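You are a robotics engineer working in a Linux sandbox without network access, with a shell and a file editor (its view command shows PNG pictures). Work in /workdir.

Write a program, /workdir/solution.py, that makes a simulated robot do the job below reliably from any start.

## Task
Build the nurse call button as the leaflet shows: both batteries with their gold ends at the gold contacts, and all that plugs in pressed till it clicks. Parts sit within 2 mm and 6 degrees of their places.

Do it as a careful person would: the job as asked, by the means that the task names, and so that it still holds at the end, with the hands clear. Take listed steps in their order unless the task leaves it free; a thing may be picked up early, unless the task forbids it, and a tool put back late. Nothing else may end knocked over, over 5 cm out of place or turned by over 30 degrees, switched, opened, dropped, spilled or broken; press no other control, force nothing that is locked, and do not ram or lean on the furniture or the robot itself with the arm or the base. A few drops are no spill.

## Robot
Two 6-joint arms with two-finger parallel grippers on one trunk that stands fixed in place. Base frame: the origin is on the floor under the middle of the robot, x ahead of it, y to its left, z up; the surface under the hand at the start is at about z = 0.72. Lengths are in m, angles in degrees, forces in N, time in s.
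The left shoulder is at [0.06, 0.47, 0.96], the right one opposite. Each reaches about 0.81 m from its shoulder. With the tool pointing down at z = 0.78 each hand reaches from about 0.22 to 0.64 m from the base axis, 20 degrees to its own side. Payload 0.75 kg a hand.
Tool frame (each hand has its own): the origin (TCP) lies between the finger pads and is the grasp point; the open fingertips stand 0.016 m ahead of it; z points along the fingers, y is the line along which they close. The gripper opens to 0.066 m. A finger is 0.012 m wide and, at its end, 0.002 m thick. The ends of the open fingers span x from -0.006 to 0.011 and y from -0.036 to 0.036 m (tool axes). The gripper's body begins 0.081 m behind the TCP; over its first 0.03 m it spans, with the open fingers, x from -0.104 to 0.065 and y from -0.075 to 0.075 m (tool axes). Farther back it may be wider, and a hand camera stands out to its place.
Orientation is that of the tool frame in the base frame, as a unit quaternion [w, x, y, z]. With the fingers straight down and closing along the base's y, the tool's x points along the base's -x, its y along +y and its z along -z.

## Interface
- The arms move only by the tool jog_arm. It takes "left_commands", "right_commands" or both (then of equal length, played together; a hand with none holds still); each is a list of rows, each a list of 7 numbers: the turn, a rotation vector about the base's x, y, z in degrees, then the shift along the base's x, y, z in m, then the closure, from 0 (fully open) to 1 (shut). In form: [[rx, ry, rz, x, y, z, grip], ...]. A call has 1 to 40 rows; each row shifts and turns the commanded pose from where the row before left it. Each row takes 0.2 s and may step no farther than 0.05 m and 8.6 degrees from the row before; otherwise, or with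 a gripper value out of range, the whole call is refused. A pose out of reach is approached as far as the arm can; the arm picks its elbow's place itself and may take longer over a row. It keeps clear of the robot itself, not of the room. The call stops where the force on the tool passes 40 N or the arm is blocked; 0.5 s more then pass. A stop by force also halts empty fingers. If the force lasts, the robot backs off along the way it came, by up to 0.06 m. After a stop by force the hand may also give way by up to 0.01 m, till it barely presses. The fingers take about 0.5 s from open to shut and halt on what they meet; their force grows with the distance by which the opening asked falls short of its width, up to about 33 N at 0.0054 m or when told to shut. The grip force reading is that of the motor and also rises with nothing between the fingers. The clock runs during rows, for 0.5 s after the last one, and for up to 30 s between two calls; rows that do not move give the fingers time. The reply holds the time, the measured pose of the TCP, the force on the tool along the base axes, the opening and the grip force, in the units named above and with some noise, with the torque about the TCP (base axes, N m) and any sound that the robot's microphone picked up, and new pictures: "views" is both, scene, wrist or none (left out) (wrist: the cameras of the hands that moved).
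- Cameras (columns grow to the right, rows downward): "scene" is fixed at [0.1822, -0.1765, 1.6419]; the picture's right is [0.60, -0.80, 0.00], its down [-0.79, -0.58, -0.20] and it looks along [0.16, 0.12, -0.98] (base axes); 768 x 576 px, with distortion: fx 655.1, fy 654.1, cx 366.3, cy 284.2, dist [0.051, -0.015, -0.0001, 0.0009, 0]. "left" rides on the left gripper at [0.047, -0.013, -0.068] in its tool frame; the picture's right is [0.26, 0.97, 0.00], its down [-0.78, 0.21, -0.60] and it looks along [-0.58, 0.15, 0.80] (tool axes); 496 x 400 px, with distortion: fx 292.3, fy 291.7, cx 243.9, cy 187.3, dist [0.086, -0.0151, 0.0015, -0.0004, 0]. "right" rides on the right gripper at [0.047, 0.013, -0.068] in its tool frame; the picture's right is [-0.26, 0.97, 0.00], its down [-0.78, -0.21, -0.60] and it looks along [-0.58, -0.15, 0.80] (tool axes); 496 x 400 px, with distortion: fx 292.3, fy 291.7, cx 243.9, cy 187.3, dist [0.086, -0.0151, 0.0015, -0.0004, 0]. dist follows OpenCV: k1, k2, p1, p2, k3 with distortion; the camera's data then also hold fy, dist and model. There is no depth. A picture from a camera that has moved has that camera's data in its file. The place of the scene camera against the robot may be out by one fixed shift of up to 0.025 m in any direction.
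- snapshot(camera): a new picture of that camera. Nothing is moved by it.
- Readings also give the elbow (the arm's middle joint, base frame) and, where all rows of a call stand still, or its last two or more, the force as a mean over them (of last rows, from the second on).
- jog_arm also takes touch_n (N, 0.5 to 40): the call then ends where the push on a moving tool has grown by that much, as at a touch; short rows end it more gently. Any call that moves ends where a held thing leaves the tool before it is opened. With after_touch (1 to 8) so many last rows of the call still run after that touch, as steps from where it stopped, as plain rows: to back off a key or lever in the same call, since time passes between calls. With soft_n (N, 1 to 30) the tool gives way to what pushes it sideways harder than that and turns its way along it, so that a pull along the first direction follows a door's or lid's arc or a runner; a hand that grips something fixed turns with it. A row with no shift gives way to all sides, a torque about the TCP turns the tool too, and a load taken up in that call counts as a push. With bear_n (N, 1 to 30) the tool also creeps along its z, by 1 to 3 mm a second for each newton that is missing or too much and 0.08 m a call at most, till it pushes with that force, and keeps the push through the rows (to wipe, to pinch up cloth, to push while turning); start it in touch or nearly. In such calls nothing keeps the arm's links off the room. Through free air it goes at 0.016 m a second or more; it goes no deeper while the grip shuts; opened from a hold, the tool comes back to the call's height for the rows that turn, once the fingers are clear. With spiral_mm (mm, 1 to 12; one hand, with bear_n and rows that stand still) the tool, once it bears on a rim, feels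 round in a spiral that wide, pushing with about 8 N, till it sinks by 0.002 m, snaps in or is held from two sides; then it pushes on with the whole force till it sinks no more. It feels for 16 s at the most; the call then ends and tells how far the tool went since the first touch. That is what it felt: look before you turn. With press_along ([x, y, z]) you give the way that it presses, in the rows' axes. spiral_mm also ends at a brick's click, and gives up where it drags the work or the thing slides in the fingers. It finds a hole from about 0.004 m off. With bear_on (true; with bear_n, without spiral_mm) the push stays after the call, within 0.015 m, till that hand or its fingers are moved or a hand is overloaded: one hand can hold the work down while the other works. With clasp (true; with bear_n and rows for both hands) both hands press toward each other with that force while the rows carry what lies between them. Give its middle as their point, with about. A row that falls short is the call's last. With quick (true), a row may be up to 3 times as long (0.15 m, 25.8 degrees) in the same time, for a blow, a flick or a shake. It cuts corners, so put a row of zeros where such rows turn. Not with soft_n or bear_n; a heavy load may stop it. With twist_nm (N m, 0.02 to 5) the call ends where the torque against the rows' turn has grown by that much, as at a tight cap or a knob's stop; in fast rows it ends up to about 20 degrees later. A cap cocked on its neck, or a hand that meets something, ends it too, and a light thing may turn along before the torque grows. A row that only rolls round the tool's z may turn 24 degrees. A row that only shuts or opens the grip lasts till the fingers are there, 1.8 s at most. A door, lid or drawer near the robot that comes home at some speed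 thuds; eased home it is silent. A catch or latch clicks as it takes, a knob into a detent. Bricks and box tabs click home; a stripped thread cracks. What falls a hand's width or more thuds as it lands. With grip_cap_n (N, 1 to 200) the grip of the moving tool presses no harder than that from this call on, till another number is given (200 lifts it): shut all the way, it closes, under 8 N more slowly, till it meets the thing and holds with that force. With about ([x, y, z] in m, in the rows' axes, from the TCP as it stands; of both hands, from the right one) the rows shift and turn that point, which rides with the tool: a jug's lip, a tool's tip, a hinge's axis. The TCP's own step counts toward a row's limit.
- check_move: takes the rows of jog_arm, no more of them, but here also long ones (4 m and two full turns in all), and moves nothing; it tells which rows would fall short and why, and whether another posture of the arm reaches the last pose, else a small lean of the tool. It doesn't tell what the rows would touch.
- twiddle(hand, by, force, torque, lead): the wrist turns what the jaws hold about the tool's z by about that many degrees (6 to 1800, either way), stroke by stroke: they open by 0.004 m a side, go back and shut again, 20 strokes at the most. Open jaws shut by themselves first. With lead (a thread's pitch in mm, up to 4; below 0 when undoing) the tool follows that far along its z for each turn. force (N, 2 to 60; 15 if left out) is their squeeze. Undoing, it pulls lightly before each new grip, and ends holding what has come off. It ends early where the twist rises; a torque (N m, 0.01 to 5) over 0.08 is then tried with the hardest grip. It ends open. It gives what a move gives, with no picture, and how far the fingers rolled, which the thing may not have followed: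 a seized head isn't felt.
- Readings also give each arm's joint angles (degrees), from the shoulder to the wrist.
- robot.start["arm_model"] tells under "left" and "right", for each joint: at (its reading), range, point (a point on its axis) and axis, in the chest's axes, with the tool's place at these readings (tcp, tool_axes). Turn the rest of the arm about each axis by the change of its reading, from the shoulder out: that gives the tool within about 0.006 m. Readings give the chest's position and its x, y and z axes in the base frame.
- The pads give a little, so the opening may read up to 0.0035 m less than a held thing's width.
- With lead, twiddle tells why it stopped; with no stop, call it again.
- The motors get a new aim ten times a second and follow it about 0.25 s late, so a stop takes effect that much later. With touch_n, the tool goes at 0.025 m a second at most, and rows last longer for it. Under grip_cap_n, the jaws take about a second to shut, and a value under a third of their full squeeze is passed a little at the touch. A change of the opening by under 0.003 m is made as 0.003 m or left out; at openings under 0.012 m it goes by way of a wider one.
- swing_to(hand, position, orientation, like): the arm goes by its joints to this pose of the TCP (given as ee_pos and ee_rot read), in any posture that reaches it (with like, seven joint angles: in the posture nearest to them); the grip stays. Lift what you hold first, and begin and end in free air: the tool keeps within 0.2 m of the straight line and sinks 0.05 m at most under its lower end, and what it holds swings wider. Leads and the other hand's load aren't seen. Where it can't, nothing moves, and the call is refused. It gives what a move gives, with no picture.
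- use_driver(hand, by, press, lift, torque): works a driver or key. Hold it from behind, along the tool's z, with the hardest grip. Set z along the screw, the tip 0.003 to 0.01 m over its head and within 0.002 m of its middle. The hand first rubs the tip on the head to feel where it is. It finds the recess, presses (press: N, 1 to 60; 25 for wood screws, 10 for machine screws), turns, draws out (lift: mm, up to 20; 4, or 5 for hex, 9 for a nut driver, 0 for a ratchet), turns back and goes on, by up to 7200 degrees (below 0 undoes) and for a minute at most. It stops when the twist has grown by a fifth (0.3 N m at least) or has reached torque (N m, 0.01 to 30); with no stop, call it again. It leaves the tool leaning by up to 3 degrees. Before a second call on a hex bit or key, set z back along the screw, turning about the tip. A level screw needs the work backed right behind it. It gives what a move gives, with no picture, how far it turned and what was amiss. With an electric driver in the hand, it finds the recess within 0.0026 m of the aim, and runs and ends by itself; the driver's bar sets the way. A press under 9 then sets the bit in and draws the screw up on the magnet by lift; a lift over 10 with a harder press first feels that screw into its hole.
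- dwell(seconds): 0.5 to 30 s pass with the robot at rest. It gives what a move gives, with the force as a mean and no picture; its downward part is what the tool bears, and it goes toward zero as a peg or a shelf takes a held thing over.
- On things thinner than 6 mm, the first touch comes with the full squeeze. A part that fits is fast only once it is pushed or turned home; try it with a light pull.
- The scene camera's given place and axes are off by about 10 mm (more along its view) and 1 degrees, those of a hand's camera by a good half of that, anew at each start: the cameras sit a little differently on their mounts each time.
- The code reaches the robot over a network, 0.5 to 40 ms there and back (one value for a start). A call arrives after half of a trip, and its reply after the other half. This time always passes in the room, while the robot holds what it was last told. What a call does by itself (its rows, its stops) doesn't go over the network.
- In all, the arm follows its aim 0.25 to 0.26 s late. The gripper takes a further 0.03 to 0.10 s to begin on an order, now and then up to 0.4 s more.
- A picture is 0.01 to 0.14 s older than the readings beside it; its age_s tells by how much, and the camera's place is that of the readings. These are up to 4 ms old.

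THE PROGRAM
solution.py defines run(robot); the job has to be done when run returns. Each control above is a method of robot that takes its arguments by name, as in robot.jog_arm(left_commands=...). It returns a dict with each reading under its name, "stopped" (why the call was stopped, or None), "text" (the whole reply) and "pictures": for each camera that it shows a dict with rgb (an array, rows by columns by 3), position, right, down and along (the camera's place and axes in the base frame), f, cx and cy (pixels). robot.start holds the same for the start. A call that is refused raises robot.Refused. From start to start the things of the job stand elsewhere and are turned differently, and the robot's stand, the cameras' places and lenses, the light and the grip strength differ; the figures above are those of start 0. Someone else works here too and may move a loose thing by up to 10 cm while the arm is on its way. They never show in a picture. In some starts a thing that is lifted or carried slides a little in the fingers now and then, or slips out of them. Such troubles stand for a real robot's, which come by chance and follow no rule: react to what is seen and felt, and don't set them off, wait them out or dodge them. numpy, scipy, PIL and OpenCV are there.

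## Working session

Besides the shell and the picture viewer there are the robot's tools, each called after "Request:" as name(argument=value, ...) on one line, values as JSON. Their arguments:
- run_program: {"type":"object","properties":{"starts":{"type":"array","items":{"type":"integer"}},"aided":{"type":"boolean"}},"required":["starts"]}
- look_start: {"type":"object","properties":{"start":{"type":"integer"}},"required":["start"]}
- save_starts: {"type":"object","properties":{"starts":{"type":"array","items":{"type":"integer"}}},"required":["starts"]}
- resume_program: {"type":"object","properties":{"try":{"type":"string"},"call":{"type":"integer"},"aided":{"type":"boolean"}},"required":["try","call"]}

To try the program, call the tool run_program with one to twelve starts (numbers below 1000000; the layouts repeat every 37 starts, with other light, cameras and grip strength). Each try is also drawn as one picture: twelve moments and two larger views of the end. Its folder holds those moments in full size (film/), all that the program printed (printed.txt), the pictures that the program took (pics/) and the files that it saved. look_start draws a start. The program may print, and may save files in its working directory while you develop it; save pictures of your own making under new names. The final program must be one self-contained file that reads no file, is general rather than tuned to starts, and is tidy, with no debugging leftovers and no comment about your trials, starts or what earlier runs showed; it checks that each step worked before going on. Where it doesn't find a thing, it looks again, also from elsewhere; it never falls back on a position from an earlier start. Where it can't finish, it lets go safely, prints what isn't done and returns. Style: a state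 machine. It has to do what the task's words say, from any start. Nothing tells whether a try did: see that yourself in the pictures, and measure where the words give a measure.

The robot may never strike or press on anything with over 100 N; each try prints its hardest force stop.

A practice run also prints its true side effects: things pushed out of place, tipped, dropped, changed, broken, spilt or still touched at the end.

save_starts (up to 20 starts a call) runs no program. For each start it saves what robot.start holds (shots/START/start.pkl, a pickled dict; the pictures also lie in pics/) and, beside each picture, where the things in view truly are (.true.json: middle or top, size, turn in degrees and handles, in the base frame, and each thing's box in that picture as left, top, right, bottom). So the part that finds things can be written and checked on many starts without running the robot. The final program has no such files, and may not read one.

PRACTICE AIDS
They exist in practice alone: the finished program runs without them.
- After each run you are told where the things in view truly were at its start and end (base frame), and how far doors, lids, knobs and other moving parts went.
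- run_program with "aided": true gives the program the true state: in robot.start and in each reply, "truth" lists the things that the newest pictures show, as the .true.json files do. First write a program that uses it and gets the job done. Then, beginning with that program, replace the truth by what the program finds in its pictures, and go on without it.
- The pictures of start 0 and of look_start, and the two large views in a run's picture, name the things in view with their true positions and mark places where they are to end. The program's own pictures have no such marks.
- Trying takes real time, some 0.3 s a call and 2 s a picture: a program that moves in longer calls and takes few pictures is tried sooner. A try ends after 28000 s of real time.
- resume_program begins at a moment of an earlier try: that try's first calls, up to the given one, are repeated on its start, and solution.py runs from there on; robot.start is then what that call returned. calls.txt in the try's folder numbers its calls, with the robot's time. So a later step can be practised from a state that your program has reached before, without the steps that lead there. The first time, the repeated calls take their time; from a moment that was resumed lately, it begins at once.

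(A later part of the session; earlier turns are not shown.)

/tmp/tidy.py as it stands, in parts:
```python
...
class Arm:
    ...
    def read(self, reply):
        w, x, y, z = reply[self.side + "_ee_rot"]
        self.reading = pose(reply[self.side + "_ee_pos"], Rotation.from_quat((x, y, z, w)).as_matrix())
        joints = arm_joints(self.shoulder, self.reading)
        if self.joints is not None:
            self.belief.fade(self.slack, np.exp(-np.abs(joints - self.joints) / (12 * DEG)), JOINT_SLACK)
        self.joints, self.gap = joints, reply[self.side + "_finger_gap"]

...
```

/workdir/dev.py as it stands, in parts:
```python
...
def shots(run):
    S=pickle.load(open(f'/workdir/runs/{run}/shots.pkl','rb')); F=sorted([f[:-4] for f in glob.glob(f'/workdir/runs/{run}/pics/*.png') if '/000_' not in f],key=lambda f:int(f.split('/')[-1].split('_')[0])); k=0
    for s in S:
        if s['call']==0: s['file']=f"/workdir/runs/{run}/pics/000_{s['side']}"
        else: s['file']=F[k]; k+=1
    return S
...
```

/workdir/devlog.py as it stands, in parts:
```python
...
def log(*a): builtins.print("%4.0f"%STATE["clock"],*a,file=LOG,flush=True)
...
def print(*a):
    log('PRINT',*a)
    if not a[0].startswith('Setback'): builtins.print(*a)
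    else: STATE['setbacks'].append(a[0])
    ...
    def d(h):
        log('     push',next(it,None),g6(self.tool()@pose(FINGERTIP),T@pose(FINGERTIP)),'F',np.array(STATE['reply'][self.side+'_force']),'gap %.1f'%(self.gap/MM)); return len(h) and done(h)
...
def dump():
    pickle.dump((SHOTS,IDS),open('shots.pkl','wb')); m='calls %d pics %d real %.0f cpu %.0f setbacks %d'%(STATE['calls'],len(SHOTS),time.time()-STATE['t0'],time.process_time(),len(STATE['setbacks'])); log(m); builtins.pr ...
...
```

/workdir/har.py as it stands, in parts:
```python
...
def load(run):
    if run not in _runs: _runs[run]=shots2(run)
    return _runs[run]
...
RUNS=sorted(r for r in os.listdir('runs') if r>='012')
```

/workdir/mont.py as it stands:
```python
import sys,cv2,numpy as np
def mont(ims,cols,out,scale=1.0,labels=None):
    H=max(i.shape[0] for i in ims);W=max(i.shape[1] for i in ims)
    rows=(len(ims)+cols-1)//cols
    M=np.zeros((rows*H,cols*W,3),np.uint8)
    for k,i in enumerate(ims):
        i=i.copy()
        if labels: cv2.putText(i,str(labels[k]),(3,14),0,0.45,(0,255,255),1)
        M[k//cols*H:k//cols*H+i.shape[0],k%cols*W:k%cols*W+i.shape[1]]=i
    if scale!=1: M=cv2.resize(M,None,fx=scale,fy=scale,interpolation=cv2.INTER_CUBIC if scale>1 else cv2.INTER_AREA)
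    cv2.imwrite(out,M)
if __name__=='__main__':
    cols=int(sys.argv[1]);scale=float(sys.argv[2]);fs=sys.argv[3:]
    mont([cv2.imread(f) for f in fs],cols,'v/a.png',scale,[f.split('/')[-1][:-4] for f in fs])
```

```bash
cd /workdir && export OMP_NUM_THREADS=1 OPENBLAS_NUM_THREADS=1 && cat > t79.py <<'E'
import pickle,os,re,sys,collections,numpy as np
import dev
def series(run):
    S,I=pickle.load(open(f'runs/{run}/shots.pkl','rb')); L=open(f'runs/{run}/log.txt').read()
    ev=[(int(m[3]),m[1][0]+':'+m[2][:3]) for m in re.finditer(r'- (insert|press) (\w+)(?: board)? \w+ #(\d+)',L)]
    out=[]; last=None
    for s in S:
        T=s['truth']
        if 'buzzer' not in T: continue
        z=[round(1000*T[k][0]['centre'][2])-b for k,b in (('buzzer',747),('lamp',748),('radio',747),('switch',748)) if k in T]
        z=''.join(str(v) if 0<=v<4 and i+4 in s['seated'] else '.' for i,v in enumerate(z))
        if z!=last: out.append((s['call'],'['+z+']'))
        last=z
    return ' '.join(t for _,t in sorted(ev+out))
if __name__=='__main__':
    for run in sys.argv[1:]: print(run,series(run))
E
python t79.py 036_start3 036_start9 041_start33 $(ls runs | grep ^048)
```

```text
036_start3 [....] i:cir i:buz i:buz i:cir i:buz [0...] i:lam [1...] [10..] i:rad [00..] [000.] i:swi [211.] [2110] i:bat i:bat i:bat [.110] [2.10] [21.0] [211.] [2110] i:cov [1110] [..22] i:cov [2110] i:cov
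036_start9 [....] i:cir i:buz [0...] i:lam [00..] i:rad [11..] i:rad [110.] i:swi [220.] [2200] i:bat i:bat [.200] [2.00] [22.0] [220.] [2200] i:cov i:len [2100] i:key
041_start33 [....] i:cir i:buz [0...] i:lam [00..] i:rad [000.] i:swi [221.] [2210] i:bat i:bat [.210] [2.10] [22.0] [221.] [2210] i:cov i:len [2110] i:key
048_start188 [....] i:cir i:buz [0...] i:lam [00..] i:rad [000.] i:swi [111.] [1110] i:bat i:bat [.110] [1.10] [11.0] [111.] [1110] i:cov i:len p:len i:key
048_start192 [....] i:cir i:buz [0...] i:lam [00..] i:rad p:rad [000.] i:swi [0001] i:bat i:bat p:bat [.001] [0.01] [00.1] [000.] [0001] i:cov p:cov i:len i:key p:key
048_start196 [....] i:cir i:buz [0...] i:lam [00..] i:rad [001.] i:swi [0010] i:bat i:bat [.010] [0.10] [00.0] [001.] [0010] i:cov p:cov i:len p:len i:key
048_start200 [....] i:cir i:buz [0...] i:lam [00..] i:rad [000.] i:swi [110.] [1100] [1110] i:bat i:bat [.110] [1.10] [11.0] [111.] [1110] i:cov i:len p:len i:key
048_start205 [....] i:cir i:buz [0...] i:lam [00..] i:rad [000.] i:swi [0000] i:bat i:bat [.000] [0.00] [00.0] [000.] [0000] i:cov i:len i:key
048_start210 [....] i:cir i:buz [1...] i:lam p:lam p:lam p:lam i:lam [10..] i:rad i:rad i:rad i:rad [20..] [200.] i:swi [2000] i:bat p:bat i:bat p:bat [.000] [2.00] [20.0] [200.] [2000] i:cov i:len i:key
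048_start211 [....] i:cir i:buz [0...] i:lam [00..] i:rad [01..] [010.] i:swi [0100] i:bat i:bat [.100] [0.00] [01.0] [010.] [0100] i:cov i:len i:key
048_start212 [....] i:cir i:buz [0...] i:lam [00..] i:rad [000.] i:swi [0000] i:bat p:bat i:bat p:bat [.000] [0.00] [00.0] [000.] [0000] i:cov p:cov i:len p:len i:key
048_start217 [....] i:cir i:buz [0...] i:lam [00..] i:rad [000.] [100.] i:swi [1001] [1000] i:bat i:bat [.000] [1.00] [10.0] [100.] [1000] i:cov p:cov i:len p:len i:key i:key
048_start218 [....] i:cir i:buz [0...] i:lam [00..] i:rad i:rad i:rad i:rad [10..] [100.] i:swi [1000] i:bat i:bat [.000] [1.00] [10.0] [100.] [1000] i:cov i:len i:key
048_start219 [....] i:cir i:cir i:buz [0...] i:lam [1...] [10..] i:rad [100.] i:swi [200.] [2000] i:bat i:bat [.000] [2.00] [20.0] [200.] [2000] i:cov p:cov i:len i:len i:len i:len i:key
048_start221 [....] i:cir i:buz [0...] i:lam [00..] i:rad [10..] [100.] i:swi [110.] i:swi [111.] i:swi [211.] i:swi [212.] [112.] i:swi i:swi [22..] i:swi [..0.] i:swi i:swi i:swi [..2.] i:swi [..0.] i:swi i:swi [.00.] i:swi [..0.] [..00] i:bat i:bat [...0] [..0.] [..00] i:cov i:cov i:cov [...0] [..0.] [..00] i:cov i:cov i:cov i:cov i:cov [...0] [..0.] [..00] i:cov i:cov i:cov i:cov i:cov i:cov
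```

```bash
cd /workdir && export OMP_NUM_THREADS=1 OPENBLAS_NUM_THREADS=1 && cat > t80.py <<'E'
import pickle,os,re,sys,collections,numpy as np
import dev
from har import RUNS
B=(('buzzer',747),('lamp',748),('radio',747),('switch',748)); st=collections.defaultdict(list); ex=[]
for run in [r for r in RUNS if r>='020' and os.path.exists(f'runs/{r}/shots.pkl')]:
    try: S,I=pickle.load(open(f'runs/{run}/shots.pkl','rb')); L=open(f'runs/{run}/log.txt').read()
    except Exception: continue
    ev=[(int(m[3]),m[1][0]+':'+m[2][:3],m.start()) for m in re.finditer(r'- (insert|press|check|withdraw) (\w+)(?: board)? \w+ #(\d+)',L)]
    for (c,name,p),(c2,_,p2) in zip(ev,ev[1:]):
        if name[0] not in 'ip': continue
        a=[s for s in S if s['call']<=c]; b=[s for s in S if s['call']>=c2]
        if not a or not b: continue
        a,b=a[-1],b[min(1,len(b)-1)]; snap='snap' in L[p:p2]; d=[]
        for i,(k,z) in enumerate(B):
            if k[:3]!=name[2:] and i+4 in a['seated'] and k in a['truth'] and k in b['truth']:
                u,v=[round(1000*s['truth'][k][0]['centre'][2])-z for s in (a,b)]
                if 0<=u<4 and -1<=v<5: d.append(v-u)
        if d: st[name,snap]+=[np.mean(d)]
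        if d and name=='i:swi' and snap: ex.append((np.mean(d),run,c,L[p:p2]))
for k,v in sorted(st.items()): print(k,len(v),'%.2f'%np.mean(v),'%.1f'%np.max(v))
pickle.dump(ex,open('t80.pkl','wb'))
ex.sort(key=lambda e:-e[0])
for e in ex[:3]+ex[-2:]: print(e[:3]); print('\n'.join(l[:110] for l in e[3].split('\n')[1:] if 'push' in l or 'snap' in l))
E
python t80.py
```

```text
('i:bat', False) 24 0.00 0.2
('i:bat', True) 129 0.01 1.0
('i:cov', False) 49 0.23 4.0
('i:cov', True) 55 -0.00 0.0
('i:key', False) 28 0.03 0.2
('i:key', True) 72 0.00 0.0
('i:lam', False) 20 0.50 2.0
('i:lam', True) 77 0.12 1.0
('i:len', False) 58 -0.01 0.5
('i:len', True) 47 -0.02 0.2
('i:rad', False) 50 0.32 3.5
('i:rad', True) 69 0.09 0.5
('i:swi', False) 21 0.22 2.0
('i:swi', True) 75 0.21 1.7
('p:bat', False) 7 0.00 0.0
('p:bat', True) 23 -0.01 0.2
('p:cov', False) 2 0.00 0.0
('p:cov', True) 19 0.00 0.0
('p:key', False) 20 0.00 0.0
('p:key', True) 3 0.00 0.0
('p:lam', False) 9 -0.11 0.0
('p:lam', True) 4 0.00 0.0
('p:len', False) 15 0.00 0.0
('p:len', True) 27 -0.01 0.0
('p:rad', False) 11 0.00 0.0
('p:rad', True) 8 0.00 0.0
('p:swi', True) 2 0.00 0.0
(np.float64(1.6666666666666667), '041_start33', 337)
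 758      push 4 [1.6 0.7 6.2] [ 0.6 -0.9 -0.5] F [ 0.5 -1.9  3.8] gap 13.1
 759      push 8 [1.5 1.  5.8] [ 0.8 -1.  -0.7] F [5.7 5.1 1. ] gap 13.1
 767      push 4 [0.9 1.1 6.6] [ 0.7 -0.5 -0.9] F [-1.1 -1.8  5.6] gap 13.1
 768      push 8 [1.  1.2 5.7] [ 0.7 -0.4 -0.9] F [2.9 1.4 0.3] gap 13.1
 776      push 4 [1.3 1.6 6.2] [ 0.5 -0.5 -0.2] F [-3.1 -3.4  6.9] gap 13.1
 778      push 8 [0.5 0.4 5.6] [ 0.2 -0.1 -0. ] F [-3.5 -2.   6. ] gap 13.1
 779      push 12 [0.3 0.3 4.2] [ 0.1 -0.1 -0.1] F [-3.6 -2.1  9.7] gap 13.1
 780      push 16 [0.2 0.1 3.4] [-0.1 -0.  -0.1] F [ 2.2  3.3 11.5] gap 13.1
 782    #371 None snap []
 782      push 19 [-0.2 -0.5  0.2] [-0.4 -0.1  0.2] F [ 3.   4.6 15.8] gap 13.1
 783      push None [-0.  -0.3  0.1] [-0.4 -0.2  0.2] F [1.8 1.  2.9] gap 13.1
(np.float64(1.3333333333333333), '036_start3', 493)
1105      push 4 [-0.1  0.1  4.8] [ 0.2 -0.1  0.3] F [-11.5  -9.    4.9] gap 13.2
1107      push 8 [0.4 0.5 3.7] [-0.5 -0.9  0.7] F [1.6 1.8 7.1] gap 13.2
1108      push 12 [0.4 0.1 2.5] [-0.8 -1.1  0.8] F [-2.6 -1.4  9.8] gap 13.2
1109    #507 None snap []
1109      push 16 [-0.4 -0.9 -0.7] [-1.3 -1.   0.8] F [ 4.9  4.6 11.3] gap 13.2
1110      push 19 [-0.6 -1.  -0.7] [-1.1 -1.3  1.1] F [12.  10.6  0.9] gap 13.2
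(np.float64(1.0), '048_start188', 242)
 584      push 4 [0.3 0.1 6. ] [-0.2 -0.2 -0.2] F [-11.2  -8.7   2.9] gap 13.3
 585      push 8 [ 0.5 -0.8  4.1] [-0.5 -0.6  0.1] F [5.4 4.1 3.9] gap 13.3
 587      push 12 [ 0.1 -1.   3.5] [-1.1 -0.8  0.9] F [-8.2 -4.3  7.9] gap 13.3
 588      push 16 [-0.1 -1.3  1.4] [-1.4 -0.8  1.1] F [-4.9 -3.9 11.5] gap 13.3
 589    #261 None snap []
 589      push 19 [ 0.5 -1.3 -1.7] [-1.3 -1.1  0.9] F [ 3.3  1.8 14.8] gap 13.3
 590      push None [ 0.7 -1.3 -0.7] [-1.8 -1.3  1.2] F [3.5 3.9 0.8] gap 13.3
(np.float64(0.0), '048_start218', 403)
1077      push 4 [0.1 0.4 7.4] [ 0.3 -0.4 -0.1] F [-0.6 -1.4  2.5] gap 13.1
1078      push 8 [-0.7 -0.5  6.9] [-0.1 -0.  -0. ] F [-2.7 -0.5  5.7] gap 13.1
1080      push 12 [-1.3 -0.5  5.9] [-0.1  0.2 -0.1] F [-1.9 -0.2  7.4] gap 13.1
1081      push 16 [-1.1 -0.6  4.1] [-0.1  0.2 -0.1] F [ 1.1  3.9 10.1] gap 13.1
1082    #413 None snap []
1082      push 19 [-1.1 -0.5  0.1] [-0.3  0.3 -0.1] F [-1.4  0.3 13.8] gap 13.1
1083      push None [-1.1 -0.3  0.1] [-0.4  0.3 -0.3] F [ 0.  -1.5 -0.8] gap 13.1
(np.float64(0.0), '048_start221', 862)
1534      push 4 [-0.5  1.   6.8] [-0.6 -0.2  0.2] F [-3.1  2.7  0.2] gap 13.2
1535      push 8 [-1.   3.1  7.2] [ 0.6  0.1 -0.2] F [-3.3  2.5  5.6] gap 13.2
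1537      push 12 [-1.1  3.2  4.7] [ 0.4 -0.1 -0.3] F [-2.9  0.4  7.3] gap 13.2
1538      push 16 [-1.4  3.2  2.9] [ 0.9  0.1 -0.2] F [-3.3  1.6 10. ] gap 13.2
1539    #880 None snap []
1539      push 19 [-1.5  3.4 -0.7] [ 0.7 -0.1 -0.2] F [ 7.3 -8.8 14.2] gap 13.2
1540      push None [-1.7  3.2 -0.3] [ 0.6 -0.2 -0.2] F [ 0.7 -1.  -4.3] gap 13.2
```

```bash
cd /workdir && cat src/k_job.py
```

```text
# ---------------------------------------------------------------- the job

MOST_SETBACKS, MOST_MISSES, MOST_TOUCHES = 30, 3, 4
GRIP_FORCES, FINGERTIP_FORCES = (4, 8, 12, 16, 19, 22, 25, 27), (5, 10, 15, 19, 23, 26, 29, 32)
# Where a part is aimed after one miss and the next, in the tool's axes; a hand's camera judges x least well.
AIMS = np.array([(-0.9, 0, 0), (0.9, 0, 0), (0, 0.9, 0), (0, -0.9, 0), (-1.6, 0, 0), (1.6, 0, 0)]) * MM


def insertion_failed(trail):
    """Whether more force has stopped bringing a part deeper although it is not in, or the fingers slip past it."""
    heights = trail[:, 2]
    on_rim = len(heights) > 3 and heights[-3] - heights[-1] < 0.5 * MM and heights[-1] > 1.5 * MM
    return on_rim or heights[-1] < -4 * MM


def press_failed(trail):
    """Whether the fingertips stay too high for a part that is in its place, or have come down beside it."""
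    return len(trail) > 3 and trail[-1, 2] > 5.5 * MM or len(trail) > 0 and trail[-1, 2] < -4.5 * MM


class Job:
    """The state machine. Each state is a method that returns the next one; any Trouble leads to `recover`."""

    def __init__(self, robot):
        self.rig = Rig(robot)
        self.scene, self.random, self.aims = Scene(self.rig), np.random.default_rng(0), itertools.cycle(AIMS)
        self.arm, self.part, self.cover = self.rig.arms[0], self.scene.mat, self.scene.cover
        self.grip = self.roll = self.origin = self.target = self.aim = None
        self.relays = self.misses = self.touches = self.doubt = 0
        self.surveyed = self.closing = self.perched = False

    def run(self):
        state = self.get_ready
        while state and self.part.setbacks <= MOST_SETBACKS:
            try:
                state = state()
            except Trouble as trouble:
                print(f"Setback: {trouble}.")
                self.part.setbacks += 1
                if isinstance(trouble, Slip):
                    self.lose()
                state = self.recover
            self.listen()
        self.finish()

    # ---- states

    def get_ready(self):
        for arm in self.rig.arms:
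            self.scene.view(arm, self.rig.robot.start["pictures"][arm.side])
        return self.find_board

    def find_board(self):
        """Looks from above; failing that, again with the arms drawn back, and then with the hands' cameras."""
        camera = ("scene", "scene", "left", "right")[self.part.setbacks % 4]
        for arm in self.rig.arms if self.part.setbacks else ():
            arm.anchor(parking(arm))
        mat = find_work_board(View(self.rig.call("snapshot", camera=camera)["pictures"][camera]))
        if mat is None:
            raise Trouble(f"the {camera} camera does not show the work board")
        self.scene.begin(mat)
        return self.survey

    def survey(self):
        """Each hand looks over its half of the work board, which also shows how its joint readings err."""
        scene, votes = self.scene, 0
        for arm, side in zip(self.rig.arms, (-1, 1)):
            tied = 0
            for x, y, distance in ((0.2, -0.05, 0.29), (0.1, -0.11, 0.24), (0.02, 0, 0.19)):
                view = self.observe(apply(scene.pose(scene.mat), (side * x, y, 0)), distance, arms=[arm], tries=30)
                if view.tied:
                    tied, votes = tied + 1, votes + leaflet_votes(scene, view)
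                    place_leaflet(scene, votes)
                    review(scene, view)
            if not tied:
                raise Trouble(f"the {arm.side} hand does not find the work board")
        self.surveyed = True
        return self.next_part

    def next_part(self):
        """Searches once for each part that has not shown yet, so that the hands keep clear of it; after that takes
        up the part whose turn it is. Before the cover goes on, all that it will hide is inspected."""
        unsought = [part for part in self.scene.parts if not part.known and not part.sought]
        if self.due() is self.cover and not self.closing:
            self.closing = True
            self.doubt_what_is_under(self.cover)
        part = max(unsought, key=lambda part: part.radius, default=self.due())
        if part is None:
            return None
        if part is not self.part or part.doubted:
            self.part, self.relays, self.misses, self.touches, self.perched = part, 0, 0, 0, False
        if part.clicked or part.seated or part.known and self.stands_in_place():
            part.seated = part.doubted = False
            return self.inspect
        return self.examine if part.known else self.search

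    def search(self):
        """Looks where the part has been least looked for, then follows up its best likeness."""
        scene, part = self.scene, self.part
        grid = apply(scene.pose(scene.mat), FIELD_GRID[5::10, 5::10]).reshape(-1, 3)
        part.unseen, part.sought = np.ones(len(grid)) * part.unseen / np.mean(part.unseen), True
        if part.sure:
            part.unseen += 8 * np.exp(-(norm(grid - scene.centre(part)) / 0.1) ** 2)
            part.sure = False
        for _ in range(3):
            if best_lead(scene, part, PROMISING) is not None:
                break
            best = (np.exp(-(norm(grid[:, None] - grid) / 0.07) ** 2) @ part.unseen).argmax()
            view = self.observe(grid[best], 0.2, self.askew(0.25))
            missed = np.clip((norm(grid - view.camera[:3, 3]) / 0.33) ** 6, 0.03, 0.8)
            part.unseen *= np.where(view.sees(grid, scene.bodies(), 30), missed, 1)
            part.unseen[norm(grid - grid[best]) < 0.04] *= 0.3
            review(scene, view)
            if part.known:
                return self.next_part
        lead = best_lead(scene, part)
        if lead is None:
            part.missed_at.clear()
            raise Trouble(f"the {part.name} is nowhere to be seen")
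        scene.put(part, lead, spread(3, 5))
        return self.examine

    def examine(self):
        """Looks at the part from nearby, and from two more sides where its attitude is not plain or in doubt."""
        scene, part = self.scene, self.part
        spot, distance = scene.centre(part), 0.118 + 1.5 * part.radius
        slant = 0.45 if vain_looks(part, spot) else 0.12 * min(part.setbacks, 3)
        views = [self.observe(spot, distance, self.askew(slant))]
        part.known = locate(scene, part, views, spot, FAINT)
        T = scene.pose(part)
        if part.known and (part.shiny or not part.sure or self.misses or tilt(T) > 20 * DEG):
            lying = 20 * DEG < tilt(T) < 160 * DEG
            axis = np.cross(UP, T[:3, 1]) + 0.1 * T[:3, 2] if part.shiny else T[:3, 2 if lying else 0]
            aside = 0.85 * unit(axis * (1, 1, 0))
            views += [self.observe(scene.centre(part), distance, way) for way in (UP - aside, UP + aside)]
            part.known = locate(scene, part, views, scene.centre(part), CONFIRMED)
        if not part.known:
            part.missed_at.append(np.array([spot, scene.centre(part)]))
            review(scene, views[0])
            raise Trouble(f"the {part.name} is not where it was")
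        scene.track(views[-1], part)
        self.remember()
        review(scene, views[0], part)
        return self.decide

    def decide(self):
        """Is the part home, in its place but askew or not yet pushed home, or still to be fetched?"""
        part = self.part
        aside, height, lean, turn = self.offset()
        part.clicked &= aside < 6 * MM
        if part.clicked:
            part.seated = abs(turn) < 3.2 * DEG or not part.topples or self.touches >= 3
        elif part is not self.due():
            return self.next_part
        elif not part.clicks:
            part.seated = self.rests_in_place()
        elif aside < 3 * MM and height < part.entry and lean < 22 * DEG and abs(turn) < 15 * DEG and not self.perched:
            if self.touches < MOST_TOUCHES:
                return self.press
            part.seated = height < 2 * MM
            part.setbacks += 2
        if not part.seated:
            return self.plan
        part.doubted, part.setbacks = False, 0
        return self.next_part

    def plan(self):
        """Chooses hand and grip: straight to the part's place, or by way of rests where it can be taken anew."""
        part = self.part
        self.doubt = 0 if part.clicked else 2.5 * (not part.flat) + 5 * self.perched
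        self.aim, self.misses, self.perched = np.zeros(3), 0, False
        self.touches = self.touches + 1 if part.clicked else 0
        plan = self.best_plan()
        if not plan.steps:
            raise Trouble(f"no hand can take the {part.name} as it lies")
        self.arm, self.grip, self.scene.belief.value[part], self.roll = plan.step(0)
        return self.pick

    def pick(self):
        scene, part, arm, grip = self.scene, self.part, self.arm, self.grip

        def above(height):
            return raised(scene.pose(part) @ grip.tool @ self.roll, height)

        top = apply(scene.pose(part), part.points)[:, 2].max() - apply(above(0), FINGERTIP)[2]
        arm.opening = WIDEST
        travel(scene, arm, above(top + 0.035))
        self.watch()
        arm.opening = widest(scene, part, grip, above(0), (7, 5, 3.5))
        arm.move(above(top + 0.007))
        self.watch()
        arm.settle(above(top + 0.003), 0.9 * MM)
        arm.move(above(0), 0.004)
        if norm(arm.settle(above(0), 0.6 * MM, 9, 0.5)) > 3 * MM:
            raise Trouble(f"the fingers do not get round the {part.name}")
        arm.grip(max(grip.width - 7 * MM, 0))
        self.origin = inv(scene.pose(scene.mat)) @ scene.pose(part)
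        scene.take(arm, part, grip)
        if not self.holding():
            self.release()
            raise Trouble(f"the fingers did not close on the {part.name} as they should")
        if part.clicked:
            return self.straighten
        if part.topples and self.stands_in_place():
            return self.withdraw
        arm.rise(0.03)
        return self.deliver

    def straighten(self):
        """Turns a part that has clicked in askew, without lifting it."""
        scene, part = self.scene, self.part
        straight = nudge(scene.pose(part), np.r_[0, 0, 0, -UP * self.offset()[3]])
        try:
            self.arm.move(straight @ inv(scene.belief.value[part]))
        finally:
            self.release()
        return self.check

    def deliver(self):
        """Chooses where the part goes, as it now sits in the hand."""
        scene, part, hold = self.scene, self.part, copy.copy(self.grip)
        if not self.watch() or self.misses >= MOST_MISSES:
            self.doubt = np.inf
        hold.tool = inv(scene.belief.value[part])
        plan = self.best_plan((self.arm, hold))
        if not plan.steps:
            return self.put_away
        *_, place, play = plan.step(1)
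        if len(plan.steps) == 2:
            self.target = inv(scene.seat(part)) @ place
            return self.approach
        self.target = inv(scene.pose(scene.mat)) @ place @ hold.tool @ play @ inv(hold.tool)
        self.target[2, 3] -= apply(self.target, part.points)[:, 2].min()
        return self.set_down

    def put_away(self):
        """Chooses any free place for the held part, or else the one that it came from."""
        place = let_down(self.scene, self.arm, self.part, gaping(self.grip, 1.5 * MM))
        self.target = self.origin if place is None else inv(self.scene.pose(self.scene.mat)) @ place
        return self.set_down

    def set_down(self):
        scene, arm = self.scene, self.arm

        def above(height):
            return raised(scene.pose(scene.mat) @ self.target, height) @ inv(scene.belief.value[self.part])

        travel(scene, arm, above(0.015))
        self.watch()
        if norm(arm.settle(above(0.004), MM, 5, 0.5)) > 5 * MM and self.part.setbacks < MOST_SETBACKS:
            raise Trouble(f"the {self.part.name} cannot be brought down there")
        arm.press(above(0), 0, (2,), lambda trail: False)
        self.release()
        self.relays += 1
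        self.part.setbacks += 1
        return self.examine

    def approach(self):
        part = self.part
        travel(self.scene, self.arm, self.over_place(part.entry + 0.028))
        self.watch()
        self.arm.move(self.over_place(part.entry + 0.005), 0.006)
        return self.insert if self.watch() and part is self.due() or not self.misses else self.put_away

    def insert(self):
        """Lines the part up with its place and pushes it in, starting again where the arm strays on the way down.
        A cover that has come down lightly is on the back, even if the fingers have slid on it since."""
        part, arm = self.part, self.arm
        over, depth = self.over_place(part.entry + 2 * MM), min(part.entry - 2.5 * MM, 3.5 * MM) * part.clicks
        forces = (3, 6) if not part.clicks else GRIP_FORCES[:5] if part.topples else GRIP_FORCES

        def strayed(trail):
            return len(trail) == 1 and norm(trail[0, :2]) > 1.3 * MM and trail[0, 2] > part.entry - 1.5 * MM

        for spare in (2, 1, 0):
            if norm(gap(over, arm.tool())[3:]) > 8 * DEG or norm(arm.settle(over, 0.35 * MM)[:2]) > 2.5 * MM:
                self.misses += 1
                raise Trouble(f"the {part.name} cannot be lined up with its place")
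            trail = self.push(self.over_place(0), depth, forces,
                              lambda trail: spare and strayed(trail) or insertion_failed(trail))
            if not strayed(trail):
                break
        if not part.clicked and not (part is self.cover and (trail[:4, 2] < part.steady - MM).any()):
            felt = len(trail) > 0 and -3 * MM < trail[-1, 2] < part.steady - MM
            if not (self.stands_in_place() if self.watch() else felt) and self.due() is not part.host:
                return self.withdraw
        self.release()
        return self.check

    def withdraw(self):
        """Draws the part back out, to be aimed anew. One that has wedged brings its host along, and is left in it."""
        part, arm, down = self.part, self.arm, self.arm.tool()
        arm.rise(np.clip(part.entry + 0.005 - self.offset()[1], 0.005, 0.02))
        if self.watch() and self.stands_in_place() or self.due() is part.host:
            arm.move(down, 0.004)
            self.release()
            return self.check
        self.aim, self.misses = next(self.aims), self.misses + 1
        if self.misses >= MOST_MISSES:
            self.doubt_what_is_under(part)
            raise Trouble(f"the {part.name} does not go in")
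        return self.deliver

    def press(self):
        """Pushes the part home with the fingertips."""
        scene, part = self.scene, self.part
        touches = presses(part, (0.1, 0.55, -0.45)[self.touches % 3] * part.radius * (not part.topples))
        tools, bodies = scene.seat(part) @ touches, scene.obstacles(part)
        (index, _), arm = min(((best_pose(arm, tools, part.straddle, bodies, aslant(part, tools), 200), arm)
                               for arm in self.rig.arms), key=lambda option: option[0][1])
        self.touches += 1
        if index is None:
            raise Trouble(f"no hand can press the {part.name}")
        height = max(self.offset()[1], 0)
        self.arm, arm.opening = arm, part.straddle
        travel(scene, arm, raised(tools[index], height + 0.018))
        scene.look(arm)
        T = scene.seat(part) @ touches[index]
        arm.settle(raised(T, height + 0.006), 0.6 * MM)
        self.perched = press_failed(self.push(T, height, FINGERTIP_FORCES, press_failed)) and not part.clicked
        arm.rise(0.03)
        if self.perched:
            scene.put(part, raised(scene.seat(part), part.entry), spread(1.5, 4), part.host)
            raise Trouble(f"the {part.name} does not stand as it should to be pushed home")
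        return self.check

    def check(self):
        """Looks whether the part that the hand has just left sits in its place."""
        self.arm.grip(WIDEST, 0.03)
        self.expect_in_place()
        seen = self.seen_in_place(self.scene.look(self.arm))
        fine = self.part.clicked or (self.stands_in_place() if self.part.clicks else self.rests_in_place())
        return self.decide if seen and fine else self.inspect

    def inspect(self):
        """The same from above, and for a second opinion from two opposite sides. A part that has clicked in stays
        with its host, so where it does not show, it is the host that is in doubt."""
        scene, part = self.scene, self.part
        self.expect_in_place()
        spot, distance, axis = scene.centre(part), 0.11 + part.radius, scene.seat(part)[:3, 0]
        if self.seen_in_place(self.observe(spot, distance)) and (part.clicks or self.rests_in_place()):
            return self.decide
        self.expect_in_place()
        seen = any([self.seen_in_place(self.observe(spot, distance, UP + side * axis)) for side in (-0.5, 0.5)])
        if part.clicked and not seen:
            self.expect_in_place()
            part.host.doubted = True
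        return self.decide if seen or part.clicked else self.examine

    def recover(self):
        """Gets the hand clear of the work and takes the job up again."""
        if not self.surveyed:
            return self.find_board
        arm = self.arm
        if arm.held and arm.held.clicked:
            self.scene.let_go(arm.held)
        if not arm.held and arm.opening < arm.gap - 2 * MM:
            arm.grip(min(arm.gap + 6 * MM, WIDEST))
        low = self.scene.pose(self.scene.mat)[2, 3] + 0.06 - apply(arm.tool(), FINGERTIP)[2]
        if low > 0:
            arm.rise(min(low, 0.015) if arm.held else low)
        return self.deliver if arm.held else self.next_part

    def finish(self):
        """Puts down what is still held, takes the hands clear and tells what has been done."""
        for step in (self.empty_hand, *[functools.partial(park, self.scene, arm) for arm in self.rig.arms]):
            for _ in range(3 * self.surveyed):
                try:
                    step()
                    break
                except Trouble as trouble:
                    print(f"Setback: {trouble}.")
        left = [part.name for part in self.scene.parts if not part.seated]
        silent = [part.name for part in self.scene.parts if part.seated and part.clicks and not part.clicked]
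        print(f"Not done: {', '.join(left)} not fitted." if left else "The call button is built.")
        if silent:
            print(f"Not sure: no click was heard from {', '.join(silent)}.")

    # ---- steps that the states share

    def observe(self, spot, distance, direction=UP, arms=None, tries=4):
        self.arm, tool = vantage(self.scene, arms or self.rig.arms, spot, distance, direction)
        self.arm.opening = WIDEST
        travel(self.scene, self.arm, tool)
        return self.scene.survey(self.arm, tries)

    def best_plan(self, held=None):
        luck = functools.partial(self.random.exponential, 0.4 * min(self.part.setbacks, 5))
        return Plan(self.scene, self.part, luck, 2 + 2 * self.relays, self.doubt, held)

    def askew(self, amount):
        return UP + self.random.normal(0, amount, 3) * (1, 1, 0)

    def watch(self):
        """Looks where the part is now, before the fingers or between them; returns whether that shows."""
        scene, part = self.scene, self.part
        if part.holder and not self.holding(4 * MM):
            raise Slip(f"the {part.name} is no longer in the hand")
        view = scene.look(self.arm)
        wide = (4, 0.65 if part.holder else 0.5, False)
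        for amount, least, glare in ((0.7, 0.6, False), (0, 0.85, True), (0, 0.4, False), wide):
            if part.holder:
                scene.slide(part, amount)
            else:
                scene.belief.loosen(part, spread((amount, amount, amount / 3), (0, 0, amount)))
            if scene.track(view, part, 10, least, glare).good:
                return True
        if not part.holder:
            raise Trouble(f"the {part.name} is not where it was")
        return False

    def expect_in_place(self):
        scene, part = self.scene, self.part
        home = part.clicked or not part.clicks
        height = 0 if home else np.clip(self.offset()[1], 0, part.entry)
        noise = spread((0.6, 0.6, 1 if part.clicked else 2), (1.5, 1.5, 4) if home else 3)
        scene.put(part, raised(scene.seat(part), height), noise, part.host)
        part.flat = part.sure = False

    def seen_in_place(self, view):
        part = self.part
        result = self.scene.track(view, part, 10)
        return result.good and (part.clicked or not part.clicks or result.support > 0.7 and self.offset()[1] > -2 * MM)

    def stands_in_place(self):
        """Whether the part is far enough in its place to stay there by itself."""
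        part, (aside, height, lean, _) = self.part, self.offset()
        near = aside < (2.2 if part.topples and height > part.steady - 1.5 * MM else 3.2) * MM
        return near and -7 * MM < height < part.steady and lean < (15 if part.clicks else 3) * DEG

    def rests_in_place(self):
        """Whether a part that does not click lies as it should."""
        aside, height, lean, turn = self.offset()
        return aside < 1.6 * MM and height < 2 * MM and max(lean, abs(turn)) < 4 * DEG

    def due(self):
        """The first part in the leaflet's order that is not known to be home."""
        return next((part for part in self.scene.parts if part.doubted or not part.seated), None)

    def doubt_what_is_under(self, part):
        parts = self.scene.parts
        for other in parts[:parts.index(part)] if part is self.cover else [part.host]:
            other.doubted = True

    def holding(self, tolerance=2.2 * MM):
        return abs(self.arm.gap + 1.1 * MM - self.grip.width) < tolerance

    def offset(self):
        """How far the part is beside and above its place, and how far it leans and is turned from it."""
        part, T = self.part, self.scene.pose(self.part)
        seats = self.scene.seat(part) @ part.alike
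        seat = seats[np.argmax((seats[:, :3, :3] * T[:3, :3]).sum((1, 2)))]
        shift = apply(T - seat, part.centre * (not part.topples))
        turn = seat[:3, :3].T @ gap(T, seat)[3:]
        if len(part.alike) > 4:
            turn -= unit(rotvec(part.alike[1])) * (unit(rotvec(part.alike[1])) @ turn)
        turn = seat[:3, :3] @ turn
        return norm(shift[:2]), shift[2], norm(turn[:2]), turn[2]

    def over_place(self, height):
        """The tool's pose that holds the part so high over its place."""
        scene, part = self.scene, self.part
        return raised(scene.seat(part) @ self.target, height) @ inv(scene.belief.value[part]) @ pose(self.aim)

    def push(self, T, height, forces, stuck):
        """Pushes from that height over T until there is a click or the fingertips' trail shows them to be `stuck`."""
        play = 0 if self.part.topples else 1.5 * MM
        try:
            return self.arm.press(T, height, forces, lambda trail: self.listen() or stuck(trail), play)
        finally:
            self.listen()
            self.scene.jostle()

    def listen(self):
        """Credits the part with a click that has just been heard; returns whether it has clicked."""
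        self.part.clicked |= self.rig.heard_click and self.part.clicks
        self.rig.heard_click = False
        return self.part.clicked

    def remember(self):
        """Keeps where the part now lies as the one lead to it, should a later picture miss it."""
        self.part.leads, self.part.missed_at = [(SURE, self.scene.pose(self.part))], []

    def release(self):
        self.scene.let_go(self.part)
        self.remember()
        self.arm.grip(widest(self.scene, self.part, self.grip, self.arm.tool(), (8, 6, 4.5, 3.5, 2.5)))
        self.arm.rise(0.032)

    def lose(self):
        """Takes a part that has left the fingers to lie below them."""
        scene, part = self.scene, self.part
        centre, turn = scene.centre(part), scene.pose(part)[:3, :3]
        centre[2] = min(centre[2], Ground(scene, part).rest(part, centre, turn)[0])
        scene.put(part, pose(centre - turn @ part.centre, turn), spread(5, 5))
        self.remember()

    def empty_hand(self):
        if self.arm.held:
            self.put_away()()


def run(robot):
    Job(robot).run()
```

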